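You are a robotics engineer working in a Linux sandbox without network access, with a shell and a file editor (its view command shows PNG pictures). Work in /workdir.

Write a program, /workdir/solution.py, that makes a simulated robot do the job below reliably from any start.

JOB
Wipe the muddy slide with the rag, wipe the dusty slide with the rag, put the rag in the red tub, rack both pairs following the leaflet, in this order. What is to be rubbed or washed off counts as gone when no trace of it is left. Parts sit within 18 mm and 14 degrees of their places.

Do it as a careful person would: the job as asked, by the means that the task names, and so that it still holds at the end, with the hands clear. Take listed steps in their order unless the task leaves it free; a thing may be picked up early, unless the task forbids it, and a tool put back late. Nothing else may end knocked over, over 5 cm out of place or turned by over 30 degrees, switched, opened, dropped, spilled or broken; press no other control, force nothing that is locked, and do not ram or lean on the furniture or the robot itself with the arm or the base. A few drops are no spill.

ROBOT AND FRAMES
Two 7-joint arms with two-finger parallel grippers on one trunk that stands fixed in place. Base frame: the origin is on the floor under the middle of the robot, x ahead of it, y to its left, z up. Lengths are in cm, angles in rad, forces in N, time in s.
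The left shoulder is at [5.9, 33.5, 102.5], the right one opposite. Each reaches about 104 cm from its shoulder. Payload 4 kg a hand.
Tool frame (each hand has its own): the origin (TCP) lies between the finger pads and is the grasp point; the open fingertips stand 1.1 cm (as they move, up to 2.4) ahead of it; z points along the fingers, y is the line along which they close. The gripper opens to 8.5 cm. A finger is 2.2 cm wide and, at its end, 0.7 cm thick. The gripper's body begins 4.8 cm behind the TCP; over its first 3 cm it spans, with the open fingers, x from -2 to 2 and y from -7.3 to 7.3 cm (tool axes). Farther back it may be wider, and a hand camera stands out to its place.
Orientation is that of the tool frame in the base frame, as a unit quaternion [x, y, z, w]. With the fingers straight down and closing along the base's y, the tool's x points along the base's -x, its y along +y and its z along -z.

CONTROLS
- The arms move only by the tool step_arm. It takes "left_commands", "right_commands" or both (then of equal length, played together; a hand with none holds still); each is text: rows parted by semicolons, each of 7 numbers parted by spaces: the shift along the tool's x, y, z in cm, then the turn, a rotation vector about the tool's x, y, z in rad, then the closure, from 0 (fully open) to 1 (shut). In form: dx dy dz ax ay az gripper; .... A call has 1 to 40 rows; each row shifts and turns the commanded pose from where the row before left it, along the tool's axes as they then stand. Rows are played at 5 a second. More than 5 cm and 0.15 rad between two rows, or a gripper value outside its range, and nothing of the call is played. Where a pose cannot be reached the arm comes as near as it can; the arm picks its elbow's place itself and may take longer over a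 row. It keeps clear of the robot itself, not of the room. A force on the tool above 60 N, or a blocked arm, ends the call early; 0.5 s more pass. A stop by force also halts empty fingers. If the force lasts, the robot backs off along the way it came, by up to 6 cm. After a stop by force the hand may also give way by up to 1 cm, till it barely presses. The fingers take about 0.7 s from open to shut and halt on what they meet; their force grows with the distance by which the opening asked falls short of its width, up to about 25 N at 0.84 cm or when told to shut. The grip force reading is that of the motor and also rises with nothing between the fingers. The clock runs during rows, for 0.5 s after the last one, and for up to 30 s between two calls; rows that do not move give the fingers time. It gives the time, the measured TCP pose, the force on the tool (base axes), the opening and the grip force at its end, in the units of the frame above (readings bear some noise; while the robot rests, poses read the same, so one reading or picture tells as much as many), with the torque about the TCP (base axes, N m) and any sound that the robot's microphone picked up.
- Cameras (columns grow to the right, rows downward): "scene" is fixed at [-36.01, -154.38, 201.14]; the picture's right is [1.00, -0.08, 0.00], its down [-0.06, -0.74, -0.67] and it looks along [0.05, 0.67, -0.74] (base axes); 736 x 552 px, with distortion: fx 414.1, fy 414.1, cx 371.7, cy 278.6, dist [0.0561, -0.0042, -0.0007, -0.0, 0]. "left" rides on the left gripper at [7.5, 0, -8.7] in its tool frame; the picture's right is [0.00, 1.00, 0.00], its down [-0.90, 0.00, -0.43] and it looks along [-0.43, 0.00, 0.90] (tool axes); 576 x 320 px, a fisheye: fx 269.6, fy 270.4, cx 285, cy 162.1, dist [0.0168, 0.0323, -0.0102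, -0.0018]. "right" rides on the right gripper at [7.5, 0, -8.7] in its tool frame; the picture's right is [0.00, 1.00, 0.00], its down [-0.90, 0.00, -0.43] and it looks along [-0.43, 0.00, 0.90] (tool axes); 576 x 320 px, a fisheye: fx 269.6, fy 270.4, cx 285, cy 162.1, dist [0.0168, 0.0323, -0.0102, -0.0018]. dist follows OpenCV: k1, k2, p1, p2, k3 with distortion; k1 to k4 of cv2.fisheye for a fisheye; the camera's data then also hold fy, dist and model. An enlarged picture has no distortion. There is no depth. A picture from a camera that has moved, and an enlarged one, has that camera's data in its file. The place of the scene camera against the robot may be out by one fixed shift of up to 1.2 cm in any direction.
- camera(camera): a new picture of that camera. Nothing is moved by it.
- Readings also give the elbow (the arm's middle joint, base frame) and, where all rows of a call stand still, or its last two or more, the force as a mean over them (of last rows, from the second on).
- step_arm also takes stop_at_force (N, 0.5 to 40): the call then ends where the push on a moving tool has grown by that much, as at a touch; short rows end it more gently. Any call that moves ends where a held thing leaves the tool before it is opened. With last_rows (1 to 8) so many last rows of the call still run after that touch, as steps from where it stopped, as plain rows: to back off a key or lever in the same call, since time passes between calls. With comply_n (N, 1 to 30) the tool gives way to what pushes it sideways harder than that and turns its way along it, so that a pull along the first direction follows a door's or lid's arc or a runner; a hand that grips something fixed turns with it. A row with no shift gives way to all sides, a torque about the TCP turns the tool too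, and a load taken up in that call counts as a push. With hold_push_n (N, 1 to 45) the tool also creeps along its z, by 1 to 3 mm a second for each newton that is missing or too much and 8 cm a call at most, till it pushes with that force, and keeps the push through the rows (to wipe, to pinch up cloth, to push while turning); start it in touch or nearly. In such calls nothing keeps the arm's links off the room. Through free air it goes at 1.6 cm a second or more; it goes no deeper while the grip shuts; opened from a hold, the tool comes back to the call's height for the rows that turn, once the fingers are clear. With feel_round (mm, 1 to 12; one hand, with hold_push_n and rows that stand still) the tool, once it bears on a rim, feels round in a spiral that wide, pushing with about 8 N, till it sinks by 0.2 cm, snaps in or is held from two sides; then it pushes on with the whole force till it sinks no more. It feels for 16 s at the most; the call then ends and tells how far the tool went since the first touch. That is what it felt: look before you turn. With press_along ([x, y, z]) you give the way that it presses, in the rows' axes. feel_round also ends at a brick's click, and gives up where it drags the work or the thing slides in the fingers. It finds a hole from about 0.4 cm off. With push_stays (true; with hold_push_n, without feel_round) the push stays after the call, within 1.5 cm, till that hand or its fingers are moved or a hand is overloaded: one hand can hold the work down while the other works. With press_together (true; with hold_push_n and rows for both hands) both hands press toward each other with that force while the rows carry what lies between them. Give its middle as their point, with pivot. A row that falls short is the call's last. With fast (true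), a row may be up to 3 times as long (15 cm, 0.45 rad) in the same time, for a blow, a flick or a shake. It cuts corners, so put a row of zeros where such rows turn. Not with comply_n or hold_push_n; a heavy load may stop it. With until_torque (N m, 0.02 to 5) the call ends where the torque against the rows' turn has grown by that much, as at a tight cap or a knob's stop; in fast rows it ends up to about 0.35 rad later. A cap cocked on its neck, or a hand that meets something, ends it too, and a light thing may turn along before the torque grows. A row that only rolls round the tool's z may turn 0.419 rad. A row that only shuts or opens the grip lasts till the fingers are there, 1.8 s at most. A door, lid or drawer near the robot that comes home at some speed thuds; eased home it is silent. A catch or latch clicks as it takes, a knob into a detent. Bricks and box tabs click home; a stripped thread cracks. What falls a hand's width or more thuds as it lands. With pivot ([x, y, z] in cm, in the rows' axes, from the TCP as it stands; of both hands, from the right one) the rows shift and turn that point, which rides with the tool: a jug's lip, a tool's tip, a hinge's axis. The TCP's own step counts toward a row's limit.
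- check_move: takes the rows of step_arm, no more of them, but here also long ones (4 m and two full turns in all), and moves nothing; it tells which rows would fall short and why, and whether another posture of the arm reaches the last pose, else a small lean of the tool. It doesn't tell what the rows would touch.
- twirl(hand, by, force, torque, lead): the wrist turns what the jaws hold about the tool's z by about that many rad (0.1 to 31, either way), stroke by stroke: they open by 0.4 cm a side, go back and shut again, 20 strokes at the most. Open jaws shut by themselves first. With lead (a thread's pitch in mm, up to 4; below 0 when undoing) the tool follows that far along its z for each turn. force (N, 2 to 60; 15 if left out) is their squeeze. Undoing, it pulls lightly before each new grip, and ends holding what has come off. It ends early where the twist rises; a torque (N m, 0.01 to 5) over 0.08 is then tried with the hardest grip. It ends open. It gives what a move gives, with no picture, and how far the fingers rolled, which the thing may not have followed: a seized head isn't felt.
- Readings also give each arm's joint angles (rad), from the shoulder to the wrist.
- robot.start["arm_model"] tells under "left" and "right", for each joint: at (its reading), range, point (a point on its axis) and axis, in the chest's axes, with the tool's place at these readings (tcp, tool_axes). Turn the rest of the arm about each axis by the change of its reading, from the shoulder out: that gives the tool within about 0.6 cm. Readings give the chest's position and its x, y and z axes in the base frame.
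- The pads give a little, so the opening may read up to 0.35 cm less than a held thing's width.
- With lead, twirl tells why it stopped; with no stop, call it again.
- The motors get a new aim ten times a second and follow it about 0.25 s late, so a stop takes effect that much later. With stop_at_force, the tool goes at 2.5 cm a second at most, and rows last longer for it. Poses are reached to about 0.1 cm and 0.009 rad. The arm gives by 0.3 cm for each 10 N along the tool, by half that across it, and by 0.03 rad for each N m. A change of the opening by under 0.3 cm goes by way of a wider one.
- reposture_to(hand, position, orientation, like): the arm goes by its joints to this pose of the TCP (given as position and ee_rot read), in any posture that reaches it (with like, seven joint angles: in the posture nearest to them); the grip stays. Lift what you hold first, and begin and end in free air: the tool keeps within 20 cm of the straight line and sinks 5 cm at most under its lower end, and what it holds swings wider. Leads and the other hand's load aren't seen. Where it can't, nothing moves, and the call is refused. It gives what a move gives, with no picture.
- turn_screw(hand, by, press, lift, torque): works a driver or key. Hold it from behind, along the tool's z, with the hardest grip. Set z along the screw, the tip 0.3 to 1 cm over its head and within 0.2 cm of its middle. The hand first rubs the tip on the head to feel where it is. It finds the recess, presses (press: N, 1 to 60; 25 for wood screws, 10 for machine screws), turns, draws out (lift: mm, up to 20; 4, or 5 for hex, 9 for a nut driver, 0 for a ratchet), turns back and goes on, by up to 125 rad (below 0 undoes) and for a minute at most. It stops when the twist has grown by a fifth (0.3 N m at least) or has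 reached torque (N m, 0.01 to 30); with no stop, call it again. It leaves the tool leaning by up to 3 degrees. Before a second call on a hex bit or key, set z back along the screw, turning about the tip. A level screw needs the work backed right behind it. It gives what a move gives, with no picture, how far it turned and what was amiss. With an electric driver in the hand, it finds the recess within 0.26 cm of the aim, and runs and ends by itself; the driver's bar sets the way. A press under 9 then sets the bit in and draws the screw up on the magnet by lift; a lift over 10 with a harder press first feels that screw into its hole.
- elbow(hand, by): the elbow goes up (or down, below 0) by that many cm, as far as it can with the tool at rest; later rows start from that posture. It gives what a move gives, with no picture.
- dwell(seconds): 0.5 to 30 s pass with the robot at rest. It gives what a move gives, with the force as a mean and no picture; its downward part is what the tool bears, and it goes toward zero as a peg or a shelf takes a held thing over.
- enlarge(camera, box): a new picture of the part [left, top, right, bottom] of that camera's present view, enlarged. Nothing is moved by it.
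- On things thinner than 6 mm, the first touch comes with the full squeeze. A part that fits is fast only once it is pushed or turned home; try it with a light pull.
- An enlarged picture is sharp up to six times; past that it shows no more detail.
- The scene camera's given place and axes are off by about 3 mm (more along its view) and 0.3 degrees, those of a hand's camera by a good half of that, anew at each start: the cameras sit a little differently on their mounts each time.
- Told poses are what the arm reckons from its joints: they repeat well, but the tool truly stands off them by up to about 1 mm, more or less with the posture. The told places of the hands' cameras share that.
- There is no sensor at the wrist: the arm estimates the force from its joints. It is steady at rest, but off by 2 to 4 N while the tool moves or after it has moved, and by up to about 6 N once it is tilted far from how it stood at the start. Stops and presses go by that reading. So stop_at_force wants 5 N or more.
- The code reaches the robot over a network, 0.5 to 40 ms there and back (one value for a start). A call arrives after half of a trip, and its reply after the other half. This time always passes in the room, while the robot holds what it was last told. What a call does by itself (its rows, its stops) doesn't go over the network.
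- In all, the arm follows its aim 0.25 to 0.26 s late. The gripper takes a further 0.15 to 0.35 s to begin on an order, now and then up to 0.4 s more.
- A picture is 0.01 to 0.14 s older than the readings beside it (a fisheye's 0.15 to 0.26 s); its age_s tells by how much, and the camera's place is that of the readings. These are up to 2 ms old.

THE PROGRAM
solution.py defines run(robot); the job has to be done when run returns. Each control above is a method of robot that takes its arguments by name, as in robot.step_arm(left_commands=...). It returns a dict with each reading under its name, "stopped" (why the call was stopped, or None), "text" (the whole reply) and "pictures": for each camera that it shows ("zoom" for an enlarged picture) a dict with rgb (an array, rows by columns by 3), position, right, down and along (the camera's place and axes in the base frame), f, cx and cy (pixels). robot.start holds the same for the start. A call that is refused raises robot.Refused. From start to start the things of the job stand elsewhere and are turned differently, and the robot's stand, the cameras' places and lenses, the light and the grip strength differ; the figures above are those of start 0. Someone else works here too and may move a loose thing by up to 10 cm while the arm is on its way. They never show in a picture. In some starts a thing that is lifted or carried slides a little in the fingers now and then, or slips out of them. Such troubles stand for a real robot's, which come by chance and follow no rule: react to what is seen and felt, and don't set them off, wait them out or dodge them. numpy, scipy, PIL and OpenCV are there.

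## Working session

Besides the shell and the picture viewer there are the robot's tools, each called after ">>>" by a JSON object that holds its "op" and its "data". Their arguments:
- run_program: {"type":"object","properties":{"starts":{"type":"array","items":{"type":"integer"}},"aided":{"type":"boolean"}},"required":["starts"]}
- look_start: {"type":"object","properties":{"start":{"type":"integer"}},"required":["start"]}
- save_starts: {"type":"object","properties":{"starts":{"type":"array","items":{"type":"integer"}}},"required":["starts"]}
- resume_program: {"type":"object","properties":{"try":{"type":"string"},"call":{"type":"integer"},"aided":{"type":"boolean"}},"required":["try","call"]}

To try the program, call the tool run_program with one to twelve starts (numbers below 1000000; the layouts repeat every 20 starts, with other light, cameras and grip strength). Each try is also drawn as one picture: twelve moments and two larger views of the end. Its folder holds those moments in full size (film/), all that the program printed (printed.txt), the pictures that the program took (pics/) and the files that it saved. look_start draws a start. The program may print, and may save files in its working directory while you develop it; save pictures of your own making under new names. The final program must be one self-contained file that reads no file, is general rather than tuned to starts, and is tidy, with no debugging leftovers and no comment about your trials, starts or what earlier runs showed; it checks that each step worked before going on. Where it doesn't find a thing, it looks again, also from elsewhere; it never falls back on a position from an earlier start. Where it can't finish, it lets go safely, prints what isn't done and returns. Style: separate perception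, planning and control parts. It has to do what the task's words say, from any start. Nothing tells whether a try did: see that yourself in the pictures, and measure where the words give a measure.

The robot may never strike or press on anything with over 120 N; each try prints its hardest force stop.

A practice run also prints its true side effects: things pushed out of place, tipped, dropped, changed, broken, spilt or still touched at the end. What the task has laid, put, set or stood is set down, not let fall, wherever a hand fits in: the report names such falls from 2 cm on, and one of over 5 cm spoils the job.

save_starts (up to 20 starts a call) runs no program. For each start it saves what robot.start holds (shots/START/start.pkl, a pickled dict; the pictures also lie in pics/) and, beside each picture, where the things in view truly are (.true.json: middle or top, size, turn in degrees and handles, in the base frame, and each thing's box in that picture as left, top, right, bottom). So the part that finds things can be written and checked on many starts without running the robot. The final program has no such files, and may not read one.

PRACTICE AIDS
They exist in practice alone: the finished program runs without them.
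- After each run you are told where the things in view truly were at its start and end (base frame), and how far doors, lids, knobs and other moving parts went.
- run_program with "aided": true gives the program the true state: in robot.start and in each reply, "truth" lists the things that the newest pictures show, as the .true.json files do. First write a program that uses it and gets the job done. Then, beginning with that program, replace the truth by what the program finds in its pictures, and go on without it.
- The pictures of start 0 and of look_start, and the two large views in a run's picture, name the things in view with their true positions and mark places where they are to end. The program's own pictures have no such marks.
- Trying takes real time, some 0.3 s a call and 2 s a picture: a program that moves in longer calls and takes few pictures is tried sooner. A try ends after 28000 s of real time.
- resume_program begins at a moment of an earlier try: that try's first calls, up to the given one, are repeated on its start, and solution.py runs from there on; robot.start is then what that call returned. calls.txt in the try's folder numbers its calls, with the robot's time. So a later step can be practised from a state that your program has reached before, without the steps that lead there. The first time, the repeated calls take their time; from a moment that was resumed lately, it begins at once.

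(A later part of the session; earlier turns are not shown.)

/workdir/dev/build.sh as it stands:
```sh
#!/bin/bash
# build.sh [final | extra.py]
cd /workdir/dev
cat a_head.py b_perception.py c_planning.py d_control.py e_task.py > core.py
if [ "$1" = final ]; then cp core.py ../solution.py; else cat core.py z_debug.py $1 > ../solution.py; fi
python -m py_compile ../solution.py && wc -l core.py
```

```bash
cd /workdir/dev && cat a_head.py e_task.py
```

```text
"""Wipe two slides with a rag, put the rag in the tub and rack slides and clogs as the leaflet shows.

Lengths are in cm, angles in rad and forces in N; places are in the robot's base frame.
A thing's own frame has its origin under its middle and z up; a shoe's x runs from heel to toe.
"""
import copy
import itertools
from dataclasses import dataclass, replace
from functools import lru_cache, partial

import cv2
import numpy as np
from scipy import ndimage
from scipy.interpolate import PchipInterpolator
from scipy.spatial.transform import Rotation

TABLE_TOP = 74.0
DECK_HEIGHT = 4.6
DECK_HALF = np.array([9.5, 18.0])
FOOTBED_HEIGHT = 2.0
TUB_HEIGHT = 4.0
TUB_HALF = np.array([8.0, 8.5])
RAG_HANG = 15.0
FULL_OPENING = 8.5
UP = np.array([0.0, 0.0, 1.0])

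# The leaflet's steps: kind of shoe, foot and its place on the stand, toes to the back rail.
LEAFLET = {
    ("slide", "left"): (-1.35, 12.3),
    ("slide", "right"): (-1.35, 4.4),
    ("clog", "left"): (-1.15, -4.25),
    ("clog", "right"): (-1.15, -12.2),
}


# ---------------------------------------------------------------------------------------------
# Geometry
# ---------------------------------------------------------------------------------------------

class Pose:
    """A rigid frame: position p and rotation matrix R."""

    def __init__(self, p, R=None):
        self.p = np.array(p, float)
        self.R = np.eye(3) if R is None else np.array(R, float)

    def __matmul__(self, other):
        return Pose(self.apply(other.p), self.R @ other.R)

    def apply(self, points):
        return np.asarray(points, float) @ self.R.T + self.p

    def inverse(self):
        return Pose(-self.p @ self.R, self.R.T)

    def shifted(self, by):
        return Pose(self.p + by, self.R)

    def raised(self, by):
        return self.shifted(by * UP)

    def at_height(self, z):
        return self.raised(z - self.p[2])

    @property
    def yaw(self):
        return np.arctan2(self.R[1, 0], self.R[0, 0])

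    @property
    def slope(self):
        return np.arccos(np.clip(self.R[2, 2], -1.0, 1.0))


def turn(rotation_vector):
    return Rotation.from_rotvec(rotation_vector).as_matrix()


def upright(x, y, z, yaw):
    return Pose([x, y, z], turn(yaw * UP))


def heading(angle):
    return np.array([np.cos(angle), np.sin(angle), 0.0])


def wrap(angle):
    return (angle + np.pi) % (2 * np.pi) - np.pi


def unit(vectors):
    return vectors / np.maximum(np.linalg.norm(vectors, axis=-1, keepdims=True), 1e-9)


def ramp(value, low, high):
    return np.clip((value - low) / (high - low), 0.0, 1.0)


def lattice(xs, ys, zs):
    return np.stack(np.meshgrid(xs, ys, zs, indexing="ij"), -1).reshape(-1, 3).astype(float)


def separation(a, b):
    """Distance and angle between two poses."""
    return np.linalg.norm(a.p - b.p), Rotation.from_matrix(a.R.T @ b.R).magnitude()


def trace(corners, spacing):
    """Evenly spaced points of a polyline with its direction at each, as rows of six."""
    corners = np.asarray(corners, float)
    legs = np.diff(corners, axis=0)
    marks = np.r_[0.0, np.cumsum(np.linalg.norm(legs, axis=1))]
    along = np.arange(spacing / 2, marks[-1], spacing)
    leg = np.searchsorted(marks, along) - 1
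    return np.c_[corners[leg] + unit(legs[leg]) * (along - marks[leg])[:, None], unit(legs[leg])]


# The hand camera in the tool frame; its axes are the picture's right, down and along.
CAMERA_MOUNT = Pose([7.5, 0.0, -8.75], unit(np.array([[0, 1, 0], [-0.9, 0, -0.43], [-0.43, 0, 0.9]])).T)


def fingertip_lead(opening):
    """How far the fingertips stand ahead of the TCP; they swing on 5.7 cm links."""
    return np.sqrt(5.7 ** 2 - (opening / 2 - 0.6) ** 2) - 3.25


def hand_parts(opening):
    """Point sets in the tool frame that outline the fingers, their links, the body and the camera."""
    tip = fingertip_lead(opening)

    def finger(side, sections):
        return np.vstack([lattice(np.linspace(-half, half, 5), side * (opening / 2 + np.linspace(inner, outer, 4)),
                                  tip - back) for back, inner, outer, half in sections])

    pad = ((0.0, 0.0, 0.7, 1.1), (1.2, 0.0, 1.35, 1.1), (2.4, 0.0, 1.45, 1.1), (3.7, 0.0, 1.5, 1.1))
    link = ((3.8, 0.0, 1.8, 1.4), (4.4, 0.0, 2.7, 1.9), (5.8, -0.3, 3.2, 2.0), (8.0, -1.5, 3.4, 2.0))
    body = lattice(np.linspace(-5.5, 3.8, 8), np.linspace(-4.2, 4.2, 7), [-8.0, -12.0])
    camera = lattice(np.linspace(6.0, 10.0, 4), np.linspace(-3.0, 3.0, 5), [-7.8, -11.0])
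    return [finger(side, part) for part in (pad, link) for side in (1, -1)] + [body, camera]


@lru_cache(maxsize=None)
def hand_outline(opening):
    return np.vstack(hand_parts(opening))


# ---------------------------------------------------------------------------------------------
# The job: keeping track of the things
# ---------------------------------------------------------------------------------------------

class Scout:
    """Moves a free hand's camera over the table and remembers where each thing was last seen."""

    NEAR, MIDDLE, FAR = 29.0, 38.0, 48.0
    OUTLOOKS = np.c_[[(62, 5), (50, 25), (50, -15), (75, 20), (75, -20), (55, 48), (55, -40)], np.full(7, TABLE_TOP)]
    GOOD_MATCH = {"slide": 0.64, "clog": 0.62, "stand": 0.5, "tub": 0.45}

    def __init__(self, body):
        self.body = body
        self.known = {}
        self.fallen = None  # the shoe that may have tumbled
        self.rag = None
        self.eye = body.hands["left"]

    @property
    def stand(self):
        return self.known[STAND]

    def others(self, shape=None):
        return [sighting for each, sighting in self.known.items() if each not in (shape, STAND)]

    def support(self, points):
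        """The height of what a shoe would stand on at these points."""
        if STAND not in self.known:
            return np.full(len(points), TABLE_TOP)
        on_deck = (np.abs(self.stand.pose.inverse().apply(points)[:, :2]) < DECK_HALF).all(1)
        return TABLE_TOP + DECK_HEIGHT * on_deck

    def vantages(self, target, distance, hand=None, spin=0.0, count=3):
        """Bring a camera over a place, again and again from elsewhere; yields its hand each time."""
        hands = [hand] if hand else [each for each in self.body.hands.values() if not each.load]
        options = sorted(((cost + 0.7 * (each is not self.eye), each, tool) for each in hands
                          for cost, tool in each.arm.viewpoints(target, distance, (spin,))), key=lambda o: o[0])
        used = []
        for _, each, tool in options:
            if len(used) < count and all(np.linalg.norm(tool.apply(CAMERA_MOUNT.p) - place) > 6 for place in used):
                used.append(tool.apply(CAMERA_MOUNT.p))
                each.closure = 0.0
                each.travel(tool)
                self.eye = each
                yield each

    def shoes_near(self, place, distance):
        """The shoes within a distance of a place, the nearest first."""
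        gaps = {each: np.linalg.norm(each.middle - place) for each in self.others() if each.shape.foot}
        return sorted((each for each in gaps if gaps[each] < distance), key=gaps.get)

    def examine(self, hand, shape, guess):
        """Look closely at a guessed pose and note the thing of this kind that is there, if any."""
        view = hand.look(guess.apply(np.vstack([shape.surface[::9], shape.aspect(guess.R).halo])))
        if view is None:
            return None
        sighting = identify(view.behind(self.others()) if shape is STAND else view, shape, guess)
        if sighting.score < self.GOOD_MATCH[shape.kind] or sighting.seen < (0.4 if shape.foot else 0.15):
            return None
        if shape.kind == "slide" and not sighting.is_tumbled and not has_white_sole(view, sighting):
            return None
        rivals = [each for each in self.shoes_near(sighting.middle, 3.0) if each.shape is not sighting.shape]
        for rival in rivals if shape.foot else ():
            if align(view, rival.shape, rival.pose).score > sighting.score:
                return None
            del self.known[rival.shape]
        self.known[sighting.shape] = sighting
        return sighting

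    def guesses(self, view, shape, centre, radius):
        """Likely poses of a thing about a place; for a shoe that fell, tumbled ones on and before the stand too."""
        support = self.support if shape.foot else lambda points: TABLE_TOP
        yield from likely_poses(view, shape, centre, radius, support)[:4]
        for look in shape.tumbled if shape is self.fallen else ():
            poses = likely_poses(view, look, centre, radius, support)
            yield from [pose for pose in poses if -35 < self.stand.pose.inverse().apply(pose.p)[0] < 9][:2]

    def scan(self, hand, shapes, centre, radius):
        """Seek things about a place from where a hand stands; gives those that were found."""
        view, found = hand.look(), set()
        for kind in dict.fromkeys(shape.kind for shape in shapes):
            wanted = [shape for shape in shapes if shape.kind == kind]
            for guess in self.guesses(view, wanted[0], centre, radius):
                sighting = self.examine(hand, wanted[0], guess)
                if sighting:
                    found = (found | {sighting.shape}) & set(self.known)
                if found.issuperset(wanted):
                    break
        return found

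    def survey(self, shapes):
        """Search the table from one outlook after the other."""
        found, missing = set(), shapes
        for outlook in self.OUTLOOKS:
            for hand in self.vantages(outlook, self.FAR, count=1):
                found |= self.scan(hand, missing, outlook, 40.0)
                missing = [shape for shape in shapes if shape not in found or shape not in self.known]
                if not missing:
                    return
        raise Setback("could not find the " + ", the ".join(shape.name for shape in missing))

    def glimpse(self, hand, last):
        """Seek a thing where it was last seen and round about, from where a hand stands."""
        sighting = self.examine(hand, last.shape, last.pose)
        if (sighting and sighting.shape is last.shape) or last.shape in self.scan(hand, [last.shape], last.pose.p, 16):
            return self.known[last.shape]
        return None

    def locate(self, shape, hand=None, spin=0.0):
        """See anew, from straight above, where a thing is; if it has moved, the shoes beside it too."""
        before = self.known.get(shape)
        for _ in range(4):
            if shape not in self.known:
                self.survey([shape])
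            last = self.known[shape]
            eyes = self.vantages(last.middle, self.NEAR if shape.foot else self.MIDDLE, hand, spin, 2)
            sighting = next(filter(None, (self.glimpse(eye, last) for eye in eyes)), None)
            if sighting is None:
                self.survey([shape])
            elif separation(sighting.pose, last.pose)[0] < 4:
                if before is None or separation(sighting.pose, before.pose)[0] > 1.2:
                    for neighbour in self.shoes_near(sighting.middle, 20.0):
                        if neighbour is not sighting:
                            self.glimpse(self.eye, neighbour)
                return sighting
        raise Setback(f"could not get a good look at the {shape.name}")

    @staticmethod
    def has_stayed(hand, sighting):
        """A last glance from where a hand stands: False if the thing is plainly not where it was."""
        far = np.linalg.norm(hand.pose.p - sighting.pose.p) > 20
        view = hand.look(sighting.pose.apply(sighting.shape.surface[::9]) if far else None)
        if view is None:
            return True
        again = align(view, sighting.shape, sighting.pose)
        distance, angle = separation(again.pose, sighting.pose)
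        return again.seen < 0.3 or (again.match > 0.4 and distance < 0.9 and angle < 0.12)

    def locate_rag(self, hand=None):
        """See anew, from straight above, where the rag is."""
        outlooks = iter(self.OUTLOOKS)
        for _ in range(len(self.OUTLOOKS) + 3):
            last = self.rag
            target = last.middle if last else next(outlooks, self.OUTLOOKS[0]) + 1.5 * UP
            self.rag = None
            for eye in self.vantages(target, self.MIDDLE if last else self.FAR, hand if last else None, count=1):
                self.rag = find_rag(eye.look(), target, 25.0 if last else 50.0)
            if last and self.rag and np.linalg.norm(self.rag.middle - target) < 5:
                return self.rag
        raise Setback("could not find the rag")


# ---------------------------------------------------------------------------------------------
# The job: its steps
# ---------------------------------------------------------------------------------------------

class Job:
    ATTEMPTS = 12
    CLEAN = 0.075
    WIPING_FORCE = 6.0

    def __init__(self, robot):
        self.body = Body(robot)
        self.scout = Scout(self.body)
        self.dirty = {}
        self.racked = None  # the shoes seen in their places; None till the stand has been looked at again

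    def steps(self):
        """What is to be done, in order; each action tells whether its result has been seen."""
        steps = [("find the things", self.get_ready),
                 ("wipe the muddy slide", partial(self.wipe, "muddy")),
                 ("wipe the dusty slide", partial(self.wipe, "dusty")),
                 ("put the rag in the red tub", self.put_rag_away)]
        steps += [(f"rack the {foot} {kind}", partial(self.rack, step + 1))
                  for step, (kind, foot) in enumerate(LEAFLET)]
        return steps + [("check the result", self.review)]

    def carry_out(self):
        steps = self.steps()
        while steps and self.persist(*steps[0]):
            steps.pop(0)
        self.withdraw()
        print("Not done: " + "; ".join(name for name, _ in steps) if steps else "The job is done.")

    def persist(self, name, action):
        for _ in range(self.ATTEMPTS):
            try:
                self.recover()
                if action():
                    return True
            except (Setback, self.body.robot.Refused) as trouble:
                print(f"While trying to {name}: {trouble}")
        return False

    def recover(self):
        """Set down a shoe that is still held and get the hands up from the table."""
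        for hand in self.body.hands.values():
            if hand.load == "shoe":
                self.let_go(hand)
            hand.rise()

    def let_go(self, hand):
        """Lower what a hand holds till it is borne, and open the fingers."""
        if hand.load == "rag" or hand.opening > 1.0:
            hand.lower(hand.pose.at_height(TABLE_TOP + 2.5), beyond=0.5)
        hand.release(hand.opening + 1.5)

    def withdraw(self):
        for hand in self.body.hands.values():
            try:
                if hand.load:
                    self.let_go(hand)
                hand.rise()
                hand.travel(hand.arm.rest())
            except (Setback, self.body.robot.Refused) as trouble:
                print(f"While withdrawing: {trouble}")

    def get_ready(self):
        scout = self.scout
        self.body.unfold()
        scout.survey([STAND, TUB, *SHOES.values()])
        scout.rag = find_rag(scout.eye.look(), scout.stand.pose.p + 1.5 * UP, 60.0)
        slides = [SHOES["slide", "right"], SHOES["slide", "left"]]
        dusty, muddy = sorted(slides, key=lambda shape: self.inspect(shape)[1].strength)
        self.dirty = {"muddy": muddy, "dusty": dusty}
        return True

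    # The rag

    def inspect(self, shape):
        """A slide and its stain, seen from above."""
        slide = self.scout.locate(shape)
        heel = slide.pose.apply(lattice([-9.5, 1.0], [-4, 4], FOOTBED_HEIGHT))
        for eye in itertools.chain([self.scout.eye], self.scout.vantages(heel.mean(0), Scout.MIDDLE)):
            view = eye.look(heel)
            stain = view and find_stain(view, slide)
            if stain and stain.seen > 0.85:
                return slide, stain
        raise Setback("could not see the slide's footbed")

    def plan_wipe(self, arm, slide, strokes):
        ends = strokes[[0, np.argmin(strokes[:, 0]), np.argmax(strokes[:, 0])]]
        obstacles = Obstacles([slide, *self.scout.others(slide.shape)], self.scout.stand)
        return plan_touch(arm, slide.pose.apply(ends), obstacles)

    def plan_drop(self, arm):
        floor = self.scout.known[TUB].pose.p + 1.6 * UP
        return plan_touch(arm, [floor], Obstacles(self.scout.others(), self.scout.stand))

    def rag_hand(self):
        """The hand that holds the rag; the rag is picked up if no hand does."""
        for hand in self.body.hands.values():
            if hand.load == "rag":
                if self.holds_rag(hand):
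                    return hand
                hand.release(FULL_OPENING)
        return self.pick_rag()

    @staticmethod
    def holds_rag(hand):
        return rag_share_below(hand.look(), hand.pose) > 0.2

    def choose_rag_hand(self):
        """The hand that can do the rest of the rag's work most easily."""
        scout = self.scout
        rag, obstacles = scout.rag or scout.locate_rag(), Obstacles(scout.others(), scout.stand)
        slides = [scout.known[shape] for shape in self.dirty.values() if shape in scout.known]

        def effort(hand):
            pinch = plan_pinch(hand.arm, rag, obstacles)
            costs = [self.plan_wipe(hand.arm, slide, wiping_strokes(np.zeros(3)))[1] for slide in slides]
            return 2 * pinch.cost + np.minimum([*costs, self.plan_drop(hand.arm)[1]], 9).sum() if pinch else np.inf

        return min(self.body.hands.values(), key=effort)

    def pick_rag(self):
        scout, hand = self.scout, self.choose_rag_hand()
        rag = scout.locate_rag(hand)
        pinch = plan_pinch(hand.arm, rag, Obstacles(scout.others(), scout.stand))
        if pinch is None:
            raise Setback("the rag is out of reach")
        hand.closure = 1 - pinch.opening / FULL_OPENING
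        hand.travel(pinch.tool.raised(8.0))
        again = find_rag(hand.look(), rag.middle, 20.0)
        if again is None or np.linalg.norm(again.middle - rag.middle) > 3.5:
            raise Setback("the rag has moved")
        if hand.lower(pinch.tool, beyond=1.2 * pinch.level) > 1.5:
            raise Setback("the fingers met something on their way down")
        hand.set_fingers(0.0, **(hand.pressing(5.0) if pinch.level else {}))
        hand.load = "rag"
        hand.rise()
        if not self.holds_rag(hand):
            raise Setback("the rag did not come up")
        scout.rag = None
        return hand

    def wipe(self, dirt):
        shape = self.dirty[dirt]
        hand = self.rag_hand()
        slide, stain = self.inspect(shape)
        strokes = wiping_strokes(stain.centre)
        touch, _ = self.plan_wipe(hand.arm, slide, strokes)
        if touch is None or slide.pose.slope > 0.1:
            transfer = self.plan_detour(slide, [self.body.other(hand).arm],
                                        lambda pose: self.plan_wipe(hand.arm, replace(slide, pose=pose), strokes)[0])
            if transfer is None:
                raise Setback("the slide is out of reach")
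            self.move_shoe(slide, transfer)
            return False
        hand.travel(within_reach(hand.arm, touch.at_height(hand.safe_height)))
        if not self.scout.has_stayed(self.body.other(hand), slide):
            raise Setback("the slide has moved")
        hand.move(touch.raised(4.5), stride=2.0)
        if not -0.9 < hand.lower(touch, beyond=1.2) < 1.8:
            raise Setback("the rag did not come down on the footbed")
        for _ in range(3):
            why = hand.rub((strokes - strokes[0])[::-1] @ slide.pose.R.T, self.WIPING_FORCE)
            if why:
                raise Setback(why)
        hand.rise()
        if self.inspect(shape)[1].strength > self.CLEAN:
            raise Setback("there is still dirt on the slide")
        del self.dirty[dirt]
        return True

    def put_rag_away(self):
        hand = self.rag_hand()
        self.scout.locate(TUB)
        drop, _ = self.plan_drop(hand.arm)
        if drop is None:
            raise Setback("the tub is out of reach")
        hand.travel(within_reach(hand.arm, drop.at_height(hand.safe_height)))
        hand.move(drop.raised(4.0), stride=1.2)
        hand.lower(drop)
        hand.release(4.5)
        hand.draw_back(13.0)
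        return self.rag_is_in_tub(hand)

    def rag_is_in_tub(self, hand=None):
        tub = self.scout.locate(TUB, hand)
        rag = self.scout.rag = find_rag(self.scout.eye.look(), tub.pose.p + TUB_HEIGHT * UP, 25.0)
        return bool(rag) and (np.abs(tub.pose.inverse().apply(rag.cells)[:, :2]) < TUB_HALF + 0.3).all(1).mean() > 0.98

    # The shoes

    def slot(self, shape):
        return self.scout.stand.pose @ upright(*LEAFLET[shape.kind, shape.foot], DECK_HEIGHT, 0.0)

    def rack(self, count):
        """Move one shoe toward racking the leaflet's first `count`; tells whether all of them are in place."""
        scout = self.scout
        due = [SHOES[name] for name in LEAFLET][:count]
        for shape in SHOES.values():
            if shape not in scout.known:
                scout.locate(shape)
        if self.racked is None:
            self.check_stand()
        astray = [scout.known[shape] for shape in due if shape not in self.racked and shape in scout.known]
        if astray:
            move = next((move for move in self.moves(astray) if move[1]), None)
            if move is None:
                for shoe in astray:
                    scout.locate(shoe.shape)
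                raise Setback(f"found no way to move the {astray[0].shape.name}")
            self.move_shoe(*move)
            self.check_stand()
        return self.racked.issuperset(due)

    def moves(self, shoes):
        """Shoes with a transfer for each, or None: to its place, to a stopover, or out of another one's way."""
        scout, arms = self.scout, self.body.arms

        def plan(shoe, pose):
            goal, others = self.slot(shoe.shape), scout.others(shoe.shape)
            return plan_transfer(arms, replace(shoe, pose=pose), goal, others, scout.stand)

        def is_apart(shoe, pose):
            return np.linalg.norm(pose.p - shoe.pose.p) > 15

        for shoe in sorted(shoes, key=lambda shoe: (shoe.shape is not scout.fallen, -round(shoe.pose.p[2]))):
            yield shoe, plan(shoe, shoe.pose) or self.plan_detour(shoe, arms, partial(plan, shoe))
        for shoe in shoes:
            for neighbour in scout.shoes_near(shoe.middle, 14.0)[1:]:
                yield neighbour, self.plan_detour(neighbour, arms, partial(is_apart, shoe))

    def check_stand(self):
        """Count as racked only the shoes that are seen in their places."""
        scout = self.scout
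        scout.locate(STAND)
        self.racked = set()
        for last in [each for each in scout.others() if is_on_stand(each.pose)]:
            shoe = scout.glimpse(scout.eye, last)
            distance, angle = separation(shoe.pose, self.slot(last.shape)) if shoe else (np.inf, np.inf)
            if distance < 1.0 and angle < np.radians(7):
                self.racked.add(last.shape)

    def plan_detour(self, shoe, arms, serves):
        return plan_stopover(arms, shoe, self.scout.others(shoe.shape), self.scout.stand, serves)

    def move_shoe(self, planned, transfer):
        scout, shape, hold, goal = self.scout, planned.shape, transfer.hold, transfer.goal
        hand = self.body.hands[transfer.arm.name]
        shoe = scout.locate(shape, hand, (planned.pose @ hold).yaw)
        distance, angle = separation(shoe.pose, planned.pose)
        if distance > 1.2 or angle > 0.15:
            raise Setback(f"the {shape.name} has moved")
        lifted = (shoe.pose @ hold).raised(0.3)
        free = lifted.shifted(way_out(shoe, scout.stand))
        short = goal @ Pose([-2.0 * is_on_stand(goal), 0.0, 0.0]) @ hold
        route = plan_carry(hand.arm, shape, hold, free, short, Obstacles(scout.others(shape), scout.stand))
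        self.body.make_way(hand, goal @ hold)
        self.grasp(hand, shoe, transfer)
        grasped = hand.look().in_frame(hand.pose @ hold.inverse())
        scout.known.pop(shape, None)
        scout.fallen, self.racked = shape, None
        hand.move(lifted, free, free.raised(0.7), free.raised(2.0), *route)
        carried = hand.look().in_frame(hand.pose @ hold.inverse())
        slid = shift_in_fingers(grasped, carried, shape, hold)
        place = goal @ hold.shifted(-slid)
        hand.move(place.at_height(max(hand.pose.p[2], place.p[2] + 2.0)))
        if hand.lower(place, beyond=1.0 + abs(slid[2])) > 1.3:
            hand.move(hand.pose.at_height(route[-1].p[2]), *route[::-1])
            raise Setback(f"the {shape.name} met something on its way down")
        hand.release(hand.opening + RELEASE_GAP)
        if not shoe.is_tumbled:
            scout.known[shape], scout.fallen = replace(shoe, pose=goal), None
        hand.rise()

    def grasp(self, hand, shoe, transfer):
        pick = shoe.pose @ transfer.hold
        hand.closure = 1 - transfer.opening / FULL_OPENING
        hand.travel(approach(pick, HOVER))
        if hand.lower(approach(pick, 4.5)) > 0.5 or not self.scout.has_stayed(hand, shoe):
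            raise Setback(f"the {shoe.shape.name} is no longer under the fingers")
        if hand.lower(pick) > 0.5:
            raise Setback("the fingers met something on their way down")
        hand.set_fingers(0.0)
        if abs(hand.opening - transfer.width) > 0.7 or hand.opening < hand.EMPTY:
            hand.release(transfer.opening)
            raise Setback(f"the fingers did not close on the {shoe.shape.name} as they should")
        hand.load = "shoe"

    def review(self):
        """See that the rag is still in the tub and the shoes in their places, and mend what is not."""
        if not self.rag_is_in_tub():
            self.racked = None
            self.put_rag_away()
            return False
        return self.rack(len(LEAFLET))


def run(robot):
    Job(robot).carry_out()
```

```bash
cd /workdir/dev && ./build.sh final && cmp core.py ../solution.py && grep -nE "open\(|pickle|truth|imwrite|import os|debug" ../solution.py; grep -n "print(" ../solution.py
```

```text
1632 core.py
1362:        print("Not done: " + "; ".join(name for name, _ in steps) if steps else "The job is done.")
1371:                print(f"While trying to {name}: {trouble}")
1395:                print(f"While withdrawing: {trouble}")
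```

>>> {"op": "run_program", "data": {"starts": [14312,15413,16514,17615,18716,19817,20918,22019,23120,24221,25322,26423]}}

```text
start 14312: the program ran to its end; ended at 308 s after 159 calls; force stops 0; side effects: none; picture: runs/022_start14312/film.png
truly, at the start (base frame, cm): rag middle [55.2, -8.6, 74.6], its own corners [[44.7, 0.5, 74.1], [45.0, -17.3, 74.1], [65.9, -13.2, 74.1], [65.1, -3.1, 74.1]], 74% lying open; muddy slide middle [54.3, 16.0, 76.8], turned 3.0 degrees; dusty slide middle [49.0, 42.2, 76.8], turned -29.0 degrees; tub top [76.5, -12.0, 74.4], turned -90.0 degrees; left small clog middle [54.3, 25.6, 76.6], turned -178.0 degrees; right small clog middle [54.3, 6.5, 76.6], turned 178.0 degrees; heel cushion middle [67.0, 51.3, 74.4], turned 90.0 degrees; bamboo slat middle [55.6, -24.9, 74.4], turned -90.0 degrees; right footbed middle [72.5, 58.8, 74.4], turned 0.0 degrees
truly, at the end (base frame, cm): rag middle [78.4, -9.8, 76.3], its own corners [[76.9, -7.1, 74.5], [73.2, -9.5, 74.8], [84.1, -11.1, 74.5], [84.1, -6.7, 74.5]], 29% lying open; muddy slide middle [74.8, 30.8, 81.4], turned -1.0 degrees; dusty slide middle [74.7, 22.7, 81.4], turned 0.0 degrees; tub top [76.5, -12.0, 74.4], turned -90.0 degrees; left small clog middle [75.1, 14.3, 81.2], turned 0.0 degrees; right small clog middle [75.1, 6.2, 81.2], turned 0.0 degrees; bamboo slat middle [56.0, -46.1, 74.4], turned -90.0 degrees; bamboo slat middle [55.9, -40.8, 74.4], turned -90.0 degrees; bamboo slat middle [55.8, -35.5, 74.4], turned -90.0 degrees; bamboo post middle [72.0, -44.4, 82.9], turned -90.0 degrees; bamboo post middle [72.0, -38.8, 82.9], turned -90.0 degrees; bamboo slat middle [55.7, -30.2, 74.4], turned -90.0 degrees; bamboo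 post middle [72.0, -33.2, 82.9], turned -90.0 degrees; heel cushion middle [67.0, 51.3, 74.4], turned 90.0 degrees; top rail middle [49.7, -66.5, 75.5], turned -90.0 degrees; bamboo slat middle [55.6, -24.9, 74.4], turned -90.0 degrees
The job is done.

start 15413: the program ran to its end; ended at 381 s after 210 calls; force stops 0; side effects: none; picture: runs/022_start15413/film.png
truly, at the start (base frame, cm): rag middle [50.2, -8.6, 74.6], its own corners [[39.7, 0.5, 74.1], [40.0, -17.3, 74.1], [60.9, -13.2, 74.1], [60.1, -3.1, 74.1]], 74% lying open; muddy slide middle [50.6, 16.4, 76.8], turned -1.0 degrees; dusty slide middle [47.3, 36.1, 76.8], turned -6.0 degrees; tub top [71.5, -12.0, 74.4], turned -90.0 degrees; left small clog middle [49.0, 26.5, 76.6], turned 177.0 degrees; right small clog middle [51.2, 7.1, 76.6], turned -179.0 degrees; heel cushion middle [62.0, 51.3, 74.4], turned 90.0 degrees; ball cushion middle [69.5, 51.3, 74.4], turned 90.0 degrees; right footbed middle [67.6, 58.8, 74.4], turned 0.0 degrees; right sandal sole middle [67.5, 68.2, 75.4], turned 0.0 degrees; heel cup middle [81.3, 52.8, 76.5], turned 0.0 degrees; bamboo sandal stand middle [71.0, 18.5, 79.0], turned -90.0 degrees
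truly, at the end (base frame, cm): rag middle [71.0, -13.4, 76.3], its own corners [[70.7, -8.8, 75.3], [65.1, -12.8, 75.0], [71.5, -19.7, 74.5], [80.2, -11.5, 78.0]], 33% lying open; muddy slide middle [69.6, 31.0, 81.4], turned -1.0 degrees; dusty slide middle [69.9, 22.9, 81.4], turned 0.0 degrees; tub top [71.5, -12.0, 74.4], turned -90.0 degrees; left small clog middle [69.9, 14.3, 81.2], turned -1.0 degrees; right small clog middle [69.8, 6.2, 81.2], turned 0.0 degrees; bamboo post middle [67.0, -44.4, 82.9], turned -90.0 degrees; bamboo post middle [67.0, -38.8, 82.9], turned -90.0 degrees; bamboo slat middle [51.0, -46.1, 74.4], turned -90.0 degrees; bamboo slat middle [50.9, -40.8, 74.4], turned -90.0 degrees; bamboo post middle [67.0, -33.2, 82.9], turned -90.0 degrees; bamboo slat middle [50.8, -35.5, 74.4], turned -90.0 degrees; heel cushion middle [62.0, 51.3, 74.4], turned 90.0 degrees; bamboo slat middle [50.7, -30.2, 74.4], turned -90.0 degrees; bamboo post middle [67.0, -27.6, 82.9], turned -90.0 degrees; post holder middle [67.0, -36.0, 75.2], turned -90.0 degrees
While trying to rack the right slide: the shoe slipped out of the left hand
While trying to rack the left clog: the shoe slipped out of the left hand
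While trying to rack the left clog: the left clog is no longer under the fingers
While trying to rack the left clog: the left clog has moved
The job is done.

start 16514: the program ran to its end; ended at 317 s after 167 calls; force stops 0; side effects: none; picture: runs/022_start16514/film.png
truly, at the start (base frame, cm): rag middle [50.2, -23.6, 74.6], its own corners [[39.7, -14.5, 74.1], [40.0, -32.3, 74.1], [60.9, -28.2, 74.1], [60.1, -18.1, 74.1]], 74% lying open; muddy slide middle [50.8, 0.8, 76.8], turned 5.0 degrees; dusty slide middle [48.6, 21.4, 76.8], turned -4.0 degrees; tub top [71.5, -27.0, 74.4], turned -90.0 degrees; left small clog middle [48.4, 11.4, 76.6], turned -170.0 degrees; right small clog middle [51.5, -10.0, 76.6], turned -177.0 degrees; heel cushion middle [62.0, 36.3, 74.4], turned 90.0 degrees; ball cushion middle [69.5, 36.3, 74.4], turned 90.0 degrees; right footbed middle [67.5, 43.8, 74.4], turned 0.0 degrees; bamboo sandal stand middle [71.0, 3.5, 79.0], turned -90.0 degrees; bamboo slat middle [50.7, -39.9, 74.4], turned -90.0 degrees
truly, at the end (base frame, cm): rag middle [71.8, -28.2, 76.1], its own corners [[65.2, -20.2, 74.7], [67.9, -29.1, 74.5], [72.9, -31.0, 74.5], [76.8, -28.5, 74.5]], 31% lying open; muddy slide middle [69.6, 16.0, 81.4], turned 0.0 degrees; dusty slide middle [70.0, 7.9, 81.4], turned 0.0 degrees; tub top [71.5, -27.0, 74.4], turned -90.0 degrees; left small clog middle [69.7, -0.6, 81.2], turned 0.0 degrees; right small clog middle [69.7, -8.6, 81.2], turned 0.0 degrees; bamboo post middle [67.0, -42.6, 82.9], turned -90.0 degrees; bamboo post middle [67.0, -48.2, 82.9], turned -90.0 degrees; bamboo slat middle [50.7, -45.2, 74.4], turned -90.0 degrees; bamboo post middle [67.0,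 -53.8, 82.9], turned -90.0 degrees; bamboo slat middle [50.7, -39.9, 74.4], turned -90.0 degrees; bamboo slat middle [50.8, -50.5, 74.4], turned -90.0 degrees; bamboo slat middle [50.9, -55.8, 74.4], turned -90.0 degrees; bamboo post middle [67.0, -59.4, 82.9], turned -90.0 degrees; heel cushion middle [62.0, 36.3, 74.4], turned 90.0 degrees; bamboo slat middle [51.0, -61.1, 74.4], turned -90.0 degrees
The job is done.

start 17615: the program ran to its end; ended at 321 s after 164 calls; force stops 0; side effects: none; picture: runs/022_start17615/film.png
truly, at the start (base frame, cm): rag middle [55.2, -23.6, 74.6], its own corners [[44.7, -14.5, 74.1], [45.0, -32.3, 74.1], [65.9, -28.2, 74.1], [65.1, -18.1, 74.1]], 74% lying open; muddy slide middle [52.9, 0.1, 76.8], turned -2.0 degrees; dusty slide middle [56.7, 27.7, 76.8], turned -74.0 degrees; tub top [76.5, -27.0, 74.4], turned -90.0 degrees; left small clog middle [55.9, 12.6, 76.6], turned -178.0 degrees; right small clog middle [51.6, -8.9, 76.6], turned -178.0 degrees; heel cushion middle [67.0, 36.3, 74.4], turned 90.0 degrees; ball cushion middle [74.5, 36.3, 74.4], turned 90.0 degrees; right footbed middle [72.6, 43.8, 74.4], turned 0.0 degrees; bamboo sandal stand middle [76.0, 3.5, 79.0], turned -90.0 degrees
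truly, at the end (base frame, cm): rag middle [77.3, -27.1, 76.2], its own corners [[73.4, -26.8, 74.5], [73.2, -30.3, 74.6], [80.8, -32.3, 74.5], [81.6, -22.9, 74.5]], 30% lying open; muddy slide middle [74.8, 16.0, 81.4], turned 0.0 degrees; dusty slide middle [74.7, 8.0, 81.4], turned 0.0 degrees; tub top [76.5, -27.0, 74.4], turned -90.0 degrees; left small clog middle [74.8, -0.7, 81.2], turned -1.0 degrees; right small clog middle [74.9, -8.6, 81.2], turned 0.0 degrees; bamboo slat middle [55.7, -45.2, 74.4], turned -90.0 degrees; bamboo slat middle [55.6, -39.9, 74.4], turned -90.0 degrees; bamboo slat middle [55.8, -50.5, 74.4], turned -90.0 degrees; bamboo post middle [72.0, -42.6, 82.9], turned -90.0 degrees; bamboo post middle [72.0, -48.2, 82.9], turned -90.0 degrees; bamboo slat middle [55.9, -55.8, 74.4], turned -90.0 degrees; bamboo post middle [72.0, -53.8, 82.9], turned -90.0 degrees; bamboo slat middle [56.0, -61.1, 74.4], turned -90.0 degrees; bamboo post middle [72.0, -59.4, 82.9], turned -90.0 degrees; heel cushion middle [67.0, 36.3, 74.4], turned 90.0 degrees
The job is done.

start 18716: the program ran to its end; ended at 319 s after 167 calls; force stops 0; side effects: none; picture: runs/022_start18716/film.png
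truly, at the start (base frame, cm): rag middle [55.2, -23.6, 74.6], its own corners [[44.7, -14.5, 74.1], [45.0, -32.3, 74.1], [65.9, -28.2, 74.1], [65.1, -18.1, 74.1]], 74% lying open; muddy slide middle [53.1, 1.0, 76.8], turned 8.0 degrees; dusty slide middle [53.9, 20.9, 76.8], turned 6.0 degrees; tub top [76.5, -27.0, 74.4], turned -90.0 degrees; left small clog middle [55.7, 11.0, 76.6], turned -178.0 degrees; right small clog middle [52.8, -10.1, 76.6], turned 177.0 degrees; bamboo slat middle [55.6, -39.9, 74.4], turned -90.0 degrees; red tub middle [76.5, -27.0, 76.0], turned -90.0 degrees; bamboo post middle [72.0, -42.6, 82.9], turned -90.0 degrees; bamboo slat middle [55.7, -45.2, 74.4], turned -90.0 degrees; bamboo sandal stand middle [76.0, 3.5, 79.0], turned -90.0 degrees; bamboo post middle [72.0, -48.2, 82.9], turned -90.0 degrees; bamboo slat middle [55.8, -50.5, 74.4], turned -90.0 degrees
truly, at the end (base frame, cm): rag middle [76.9, -28.4, 76.5], its own corners [[75.2, -28.3, 74.9], [72.3, -32.9, 74.7], [77.1, -34.8, 74.5], [81.0, -24.9, 74.5]], 29% lying open; muddy slide middle [74.7, 16.1, 81.4], turned -1.0 degrees; dusty slide middle [75.1, 7.7, 81.4], turned 0.0 degrees; tub top [76.5, -27.0, 74.4], turned -90.0 degrees; left small clog middle [74.8, -0.5, 81.2], turned 0.0 degrees; right small clog middle [75.0, -8.7, 81.2], turned 0.0 degrees; bamboo slat middle [55.7, -45.2, 74.4], turned -90.0 degrees; bamboo slat middle [55.6, -39.9, 74.4], turned -90.0 degrees; bamboo slat middle [55.8, -50.5, 74.4], turned -90.0 degrees; bamboo post middle [72.0, -42.6, 82.9], turned -90.0 degrees; bamboo post middle [72.0, -48.2, 82.9], turned -90.0 degrees; bamboo slat middle [55.9, -55.8, 74.4], turned -90.0 degrees; bamboo post middle [72.0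, -53.8, 82.9], turned -90.0 degrees; bamboo slat middle [56.0, -61.1, 74.4], turned -90.0 degrees; bamboo post middle [72.0, -59.4, 82.9], turned -90.0 degrees; heel cushion middle [67.0, 36.3, 74.4], turned 90.0 degrees
The job is done.

start 19817: the program ran to its end; ended at 300 s after 164 calls; force stops 0; side effects: none; picture: runs/022_start19817/film.png
truly, at the start (base frame, cm): rag middle [55.2, -18.6, 74.6], its own corners [[44.7, -9.5, 74.1], [45.0, -27.3, 74.1], [65.9, -23.2, 74.1], [65.1, -13.1, 74.1]], 74% lying open; muddy slide middle [54.3, 6.5, 76.8], turned 2.0 degrees; dusty slide middle [53.6, 24.5, 76.8], turned -3.0 degrees; tub top [76.5, -22.0, 74.4], turned -90.0 degrees; left small clog middle [55.1, 15.3, 76.6], turned 178.0 degrees; right small clog middle [52.3, -4.5, 76.6], turned -173.0 degrees; heel cushion middle [67.0, 41.3, 74.4], turned 90.0 degrees; bamboo sandal stand middle [76.0, 8.5, 79.0], turned -90.0 degrees; ball cushion middle [74.5, 41.3, 74.4], turned 90.0 degrees
truly, at the end (base frame, cm): rag middle [77.3, -22.2, 76.2], its own corners [[71.3, -24.2, 74.5], [72.2, -26.8, 74.5], [79.6, -23.7, 74.5], [80.6, -18.9, 75.0]], 30% lying open; muddy slide middle [74.3, 20.7, 81.4], turned 1.0 degrees; dusty slide middle [74.7, 12.8, 81.4], turned 0.0 degrees; tub top [76.5, -22.0, 74.4], turned -90.0 degrees; left small clog middle [75.6, 4.3, 81.2], turned 0.0 degrees; right small clog middle [75.1, -3.6, 81.2], turned 0.0 degrees; bamboo slat middle [55.8, -45.5, 74.4], turned -90.0 degrees; bamboo slat middle [55.7, -40.2, 74.4], turned -90.0 degrees; bamboo slat middle [55.9, -50.8, 74.4], turned -90.0 degrees; bamboo slat middle [55.7, -34.9, 74.4], turned -90.0 degrees; bamboo post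 middle [72.0, -43.2, 82.9], turned -90.0 degrees; bamboo post middle [72.0, -48.8, 82.9], turned -90.0 degrees; bamboo slat middle [56.0, -56.1, 74.4], turned -90.0 degrees; bamboo post middle [72.0, -37.6, 82.9], turned -90.0 degrees; bamboo post middle [72.0, -54.4, 82.9], turned -90.0 degrees; heel cushion middle [67.0, 41.3, 74.4], turned 90.0 degrees
The job is done.

start 20918: the program ran to its end; ended at 346 s after 184 calls; force stops 0; side effects: none; picture: runs/022_start20918/film.png
truly, at the start (base frame, cm): rag middle [55.2, -23.6, 74.6], its own corners [[44.7, -14.5, 74.1], [45.0, -32.3, 74.1], [65.9, -28.2, 74.1], [65.1, -18.1, 74.1]], 74% lying open; muddy slide middle [54.1, 1.2, 76.8], turned 3.0 degrees; dusty slide middle [55.7, 21.3, 76.8], turned 15.0 degrees; tub top [76.5, -27.0, 74.4], turned -90.0 degrees; left small clog middle [54.8, 10.8, 76.6], turned -179.0 degrees; right small clog middle [55.4, -10.5, 76.6], turned 175.0 degrees; bamboo slat middle [55.7, -39.9, 74.4], turned -90.0 degrees
truly, at the end (base frame, cm): rag middle [75.7, -26.5, 76.9], its own corners [[71.4, -23.0, 74.9], [70.4, -28.9, 74.5], [79.8, -33.1, 74.5], [78.6, -24.1, 74.6]], 31% lying open; muddy slide middle [74.3, 16.0, 81.4], turned -1.0 degrees; dusty slide middle [74.7, 7.8, 81.4], turned 0.0 degrees; tub top [76.5, -27.0, 74.4], turned -90.0 degrees; left small clog middle [75.1, -0.7, 81.2], turned 1.0 degrees; right small clog middle [75.0, -8.5, 81.2], turned 0.0 degrees; bamboo slat middle [55.7, -45.2, 74.4], turned -90.0 degrees; bamboo slat middle [55.7, -39.9, 74.4], turned -90.0 degrees; bamboo slat middle [55.8, -50.5, 74.4], turned -90.0 degrees; bamboo post middle [72.0, -42.6, 82.9], turned -90.0 degrees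; bamboo post middle [72.0, -48.2, 82.9], turned -90.0 degrees; bamboo slat middle [55.9, -55.8, 74.4], turned -90.0 degrees; bamboo post middle [72.0, -53.8, 82.9], turned -90.0 degrees; bamboo slat middle [56.0, -61.1, 74.4], turned -90.0 degrees; bamboo post middle [72.0, -59.4, 82.9], turned -90.0 degrees; heel cushion middle [67.0, 36.3, 74.4], turned 90.0 degrees
The job is done.

start 22019: the program ran to its end; ended at 322 s after 158 calls; force stops 0; side effects: none; picture: runs/022_start22019/film.png
truly, at the start (base frame, cm): rag middle [50.2, -8.6, 74.6], its own corners [[39.7, 0.5, 74.1], [40.0, -17.3, 74.1], [60.9, -13.2, 74.1], [60.1, -3.1, 74.1]], 74% lying open; muddy slide middle [50.6, 15.6, 76.8], turned 1.0 degrees; dusty slide middle [48.0, 42.4, 76.8], turned -134.0 degrees; tub top [71.5, -12.0, 74.4], turned -90.0 degrees; left small clog middle [51.4, 24.5, 76.6], turned 179.0 degrees; right small clog middle [51.6, 5.5, 76.6], turned -179.0 degrees; bamboo slat middle [50.6, -24.9, 74.4], turned -90.0 degrees; heel cushion middle [62.0, 51.3, 74.4], turned 90.0 degrees; bamboo slat middle [50.7, -30.2, 74.4], turned -90.0 degrees; red tub middle [71.5, -12.0, 76.0], turned -90.0 degrees
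truly, at the end (base frame, cm): rag middle [71.3, -14.5, 76.2], its own corners [[67.5, -14.1, 76.3], [68.2, -13.6, 74.5], [73.0, -17.8, 74.6], [76.4, -13.2, 74.5]], 31% lying open; muddy slide middle [69.8, 30.8, 81.4], turned -1.0 degrees; dusty slide middle [69.8, 22.8, 81.4], turned 1.0 degrees; tub top [71.5, -12.0, 74.4], turned -90.0 degrees; left small clog middle [70.0, 14.3, 81.2], turned -1.0 degrees; right small clog middle [69.9, 6.4, 81.2], turned 1.0 degrees; bamboo post middle [67.0, -44.4, 82.9], turned -90.0 degrees; bamboo post middle [67.0, -38.8, 82.9], turned -90.0 degrees; bamboo slat middle [51.0, -46.1, 74.4], turned -90.0 degrees; bamboo slat middle [50.9, -40.8, 74.4], turned -90.0 degrees; bamboo post middle [67.0, -33.2, 82.9], turned -90.0 degrees; bamboo slat middle [50.8, -35.5, 74.4], turned -90.0 degrees; heel cushion middle [62.0, 51.3, 74.4], turned 90.0 degrees; bamboo slat middle [50.7, -30.2, 74.4], turned -90.0 degrees; bamboo post middle [67.0, -27.6, 82.9], turned -90.0 degrees; post holder middle [67.0, -36.0, 75.2], turned -90.0 degrees
The job is done.

start 23120: the program ran to its end; ended at 344 s after 181 calls; force stops 0; side effects: none; picture: runs/022_start23120/film.png
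truly, at the start (base frame, cm): rag middle [60.2, -28.6, 74.6], its own corners [[49.7, -19.5, 74.1], [50.0, -37.3, 74.1], [70.9, -33.2, 74.1], [70.1, -23.1, 74.1]], 74% lying open; muddy slide middle [59.0, -3.8, 76.8], turned -6.0 degrees; dusty slide middle [59.2, 19.9, 76.8], turned -86.0 degrees; tub top [81.5, -32.0, 74.4], turned -90.0 degrees; left small clog middle [59.9, 5.9, 76.6], turned 177.0 degrees; right small clog middle [60.5, -15.4, 76.6], turned -174.0 degrees; bamboo slat middle [60.7, -44.9, 74.4], turned -90.0 degrees; bamboo slat middle [60.7, -50.2, 74.4], turned -90.0 degrees; bamboo post middle [77.0, -47.6, 82.9], turned -90.0 degrees; red tub middle [81.5, -32.0, 76.0], turned -90.0 degrees
truly, at the end (base frame, cm): rag middle [81.7, -32.3, 76.4], its own corners [[75.6, -26.7, 74.5], [77.4, -33.3, 74.5], [88.4, -30.4, 74.5], [81.6, -28.9, 74.5]], 30% lying open; muddy slide middle [79.4, 11.0, 81.4], turned 1.0 degrees; dusty slide middle [79.9, 2.6, 81.4], turned 0.0 degrees; tub top [81.5, -32.0, 74.4], turned -90.0 degrees; left small clog middle [80.2, -5.8, 81.2], turned 0.0 degrees; right small clog middle [79.0, -13.7, 81.2], turned 3.0 degrees; bamboo slat middle [60.7, -44.9, 74.4], turned -90.0 degrees; bamboo slat middle [60.7, -50.2, 74.4], turned -90.0 degrees; bamboo slat middle [60.8, -55.5, 74.4], turned -90.0 degrees; bamboo slat middle [60.9, -60.8, 74.4], turned -90.0 degrees; bamboo post middle [77.0, -47.6, 82.9], turned -90.0 degrees; bamboo post middle [77.0, -53.2, 82.9], turned -90.0 degrees; bamboo slat middle [61.0, -66.1, 74.4], turned -90.0 degrees; bamboo post middle [77.0, -58.8, 82.9], turned -90.0 degrees; heel cushion middle [72.0, 31.3, 74.4], turned 90.0 degrees; bamboo post middle [77.0, -64.4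, 82.9], turned -90.0 degrees
The job is done.

start 24221: the program ran to its end; ended at 298 s after 162 calls; force stops 0; side effects: none; picture: runs/022_start24221/film.png
truly, at the start (base frame, cm): rag middle [55.2, -28.6, 74.6], its own corners [[44.7, -19.5, 74.1], [45.0, -37.3, 74.1], [65.9, -33.2, 74.1], [65.1, -23.1, 74.1]], 74% lying open; muddy slide middle [52.0, -3.3, 76.8], turned 3.0 degrees; dusty slide middle [54.8, 16.8, 76.8], turned -1.0 degrees; tub top [76.5, -32.0, 74.4], turned -90.0 degrees; left small clog middle [55.8, 7.1, 76.6], turned 177.0 degrees; right small clog middle [55.5, -14.4, 76.6], turned 180.0 degrees; bamboo slat middle [55.7, -44.9, 74.4], turned -90.0 degrees; bamboo slat middle [55.7, -50.2, 74.4], turned -90.0 degrees; bamboo post middle [72.0, -47.6, 82.9], turned -90.0 degrees; red tub middle [76.5, -32.0, 76.0], turned -90.0 degrees; bamboo slat middle [55.8, -55.5, 74.4], turned -90.0 degrees; bamboo post middle [72.0, -53.2, 82.9], turned -90.0 degrees; heel cushion middle [67.0, 31.3, 74.4], turned 90.0 degrees
truly, at the end (base frame, cm): rag middle [77.2, -30.4, 76.2], its own corners [[74.3, -31.5, 74.5], [72.9, -35.3, 74.7], [81.0, -27.6, 74.5], [78.6, -24.9, 74.7]], 30% lying open; muddy slide middle [74.6, 11.2, 81.4], turned 0.0 degrees; dusty slide middle [74.9, 2.6, 81.4], turned 0.0 degrees; tub top [76.5, -32.0, 74.4], turned -90.0 degrees; left small clog middle [74.4, -5.6, 81.2], turned 0.0 degrees; right small clog middle [74.7, -13.3, 81.2], turned 0.0 degrees; bamboo slat middle [55.7, -44.9, 74.4], turned -90.0 degrees; bamboo slat middle [55.7, -50.2, 74.4], turned -90.0 degrees; bamboo post middle [72.0, -47.6, 82.9], turned -90.0 degrees; bamboo slat middle [55.8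, -55.5, 74.4], turned -90.0 degrees; bamboo post middle [72.0, -53.2, 82.9], turned -90.0 degrees; bamboo slat middle [55.9, -60.8, 74.4], turned -90.0 degrees; bamboo post middle [72.0, -58.8, 82.9], turned -90.0 degrees; heel cushion middle [67.0, 31.3, 74.4], turned 90.0 degrees; bamboo slat middle [56.0, -66.1, 74.4], turned -90.0 degrees; bamboo post middle [72.0, -64.4, 82.9], turned -90.0 degrees
The job is done.

start 25322: the program ran to its end; ended at 310 s after 164 calls; force stops 0; side effects: none; picture: runs/022_start25322/film.png
truly, at the start (base frame, cm): rag middle [50.2, -18.6, 74.6], its own corners [[39.7, -9.5, 74.1], [40.0, -27.3, 74.1], [60.9, -23.2, 74.1], [60.1, -13.1, 74.1]], 74% lying open; muddy slide middle [49.3, 6.0, 76.8], turned 3.0 degrees; dusty slide middle [47.2, 26.0, 76.8], turned -2.0 degrees; tub top [71.5, -22.0, 74.4], turned -90.0 degrees; left small clog middle [48.8, 15.9, 76.6], turned -179.0 degrees; right small clog middle [51.0, -2.6, 76.6], turned -180.0 degrees; heel cushion middle [62.0, 41.3, 74.4], turned 90.0 degrees; ball cushion middle [69.5, 41.3, 74.4], turned 90.0 degrees; bamboo slat middle [50.7, -34.9, 74.4], turned -90.0 degrees; right footbed middle [67.5, 48.8, 74.4], turned 0.0 degrees
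truly, at the end (base frame, cm): rag middle [71.6, -21.4, 76.1], its own corners [[66.1, -20.1, 75.2], [68.9, -23.6, 74.5], [72.5, -28.3, 74.5], [73.7, -19.1, 75.2]], 32% lying open; muddy slide middle [69.1, 21.0, 81.4], turned 0.0 degrees; dusty slide middle [69.8, 12.9, 81.4], turned 0.0 degrees; tub top [71.5, -22.0, 74.4], turned -90.0 degrees; left small clog middle [70.3, 4.4, 81.2], turned -1.0 degrees; right small clog middle [69.7, -3.5, 81.2], turned 1.0 degrees; bamboo post middle [67.0, -43.2, 82.9], turned -90.0 degrees; bamboo post middle [67.0, -48.8, 82.9], turned -90.0 degrees; bamboo post middle [67.0, -37.6, 82.9], turned -90.0 degrees; bamboo slat middle [50.8, -45.5, 74.4], turned -90.0 degrees; bamboo post middle [67.0, -54.4, 82.9], turned -90.0 degrees; bamboo slat middle [50.7, -40.2, 74.4], turned -90.0 degrees; bamboo slat middle [50.9, -50.8, 74.4], turned -90.0 degrees; bamboo slat middle [50.7, -34.9, 74.4], turned -90.0 degrees; bamboo slat middle [51.0, -56.1, 74.4], turned -90.0 degrees; heel cushion middle [62.0, 41.3, 74.4], turned 90.0 degrees
The job is done.

start 26423: the program ran to its end; ended at 360 s after 199 calls; force stops 0; side effects: none; picture: runs/022_start26423/film.png
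truly, at the start (base frame, cm): rag middle [55.2, -23.6, 74.6], its own corners [[44.7, -14.5, 74.1], [45.0, -32.3, 74.1], [65.9, -28.2, 74.1], [65.1, -18.1, 74.1]], 74% lying open; muddy slide middle [55.7, 1.9, 76.8], turned -1.0 degrees; dusty slide middle [55.1, 21.9, 76.8], turned 0.0 degrees; tub top [76.5, -27.0, 74.4], turned -90.0 degrees; left small clog middle [52.1, 11.8, 76.6], turned -173.0 degrees; right small clog middle [52.6, -8.9, 76.6], turned -171.0 degrees; bamboo slat middle [55.6, -39.9, 74.4], turned -90.0 degrees; bamboo post middle [72.0, -42.6, 82.9], turned -90.0 degrees; red tub middle [76.5, -27.0, 76.0], turned -90.0 degrees; bamboo slat middle [55.7, -45.2, 74.4], turned -90.0 degrees; bamboo post middle [72.0, -48.2, 82.9], turned -90.0 degrees; bamboo sandal stand middle [76.0, 3.5, 79.0], turned -90.0 degrees; bamboo slat middle [55.8, -50.5, 74.4], turned -90.0 degrees
truly, at the end (base frame, cm): rag middle [77.6, -29.0, 76.4], its own corners [[69.4, -28.1, 74.7], [74.6, -35.1, 74.5], [81.7, -30.0, 74.5], [82.0, -26.2, 74.5]], 25% lying open; muddy slide middle [74.9, 15.7, 81.4], turned -1.0 degrees; dusty slide middle [74.6, 8.1, 81.4], turned 0.0 degrees; tub top [76.5, -27.0, 74.4], turned -90.0 degrees; left small clog middle [75.1, -1.0, 81.2], turned -1.0 degrees; right small clog middle [75.3, -8.7, 81.2], turned 2.0 degrees; bamboo slat middle [55.7, -45.2, 74.4], turned -90.0 degrees; bamboo slat middle [55.6, -39.9, 74.4], turned -90.0 degrees; bamboo slat middle [55.8, -50.5, 74.4], turned -90.0 degrees; bamboo post middle [72.0, -42.6, 82.9], turned -90.0 degrees; bamboo post middle [72.0, -48.2, 82.9], turned -90.0 degrees; bamboo slat middle [55.9, -55.8, 74.4], turned -90.0 degrees; bamboo post middle [72.0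, -53.8, 82.9], turned -90.0 degrees; bamboo slat middle [56.0, -61.1, 74.4], turned -90.0 degrees; bamboo post middle [72.0, -59.4, 82.9], turned -90.0 degrees; heel cushion middle [67.0, 36.3, 74.4], turned 90.0 degrees
While trying to rack the left slide: the left slide is no longer under the fingers
While trying to rack the left slide: the left slide has moved
While trying to rack the right clog: the shoe slipped out of the right hand
The job is done.
```

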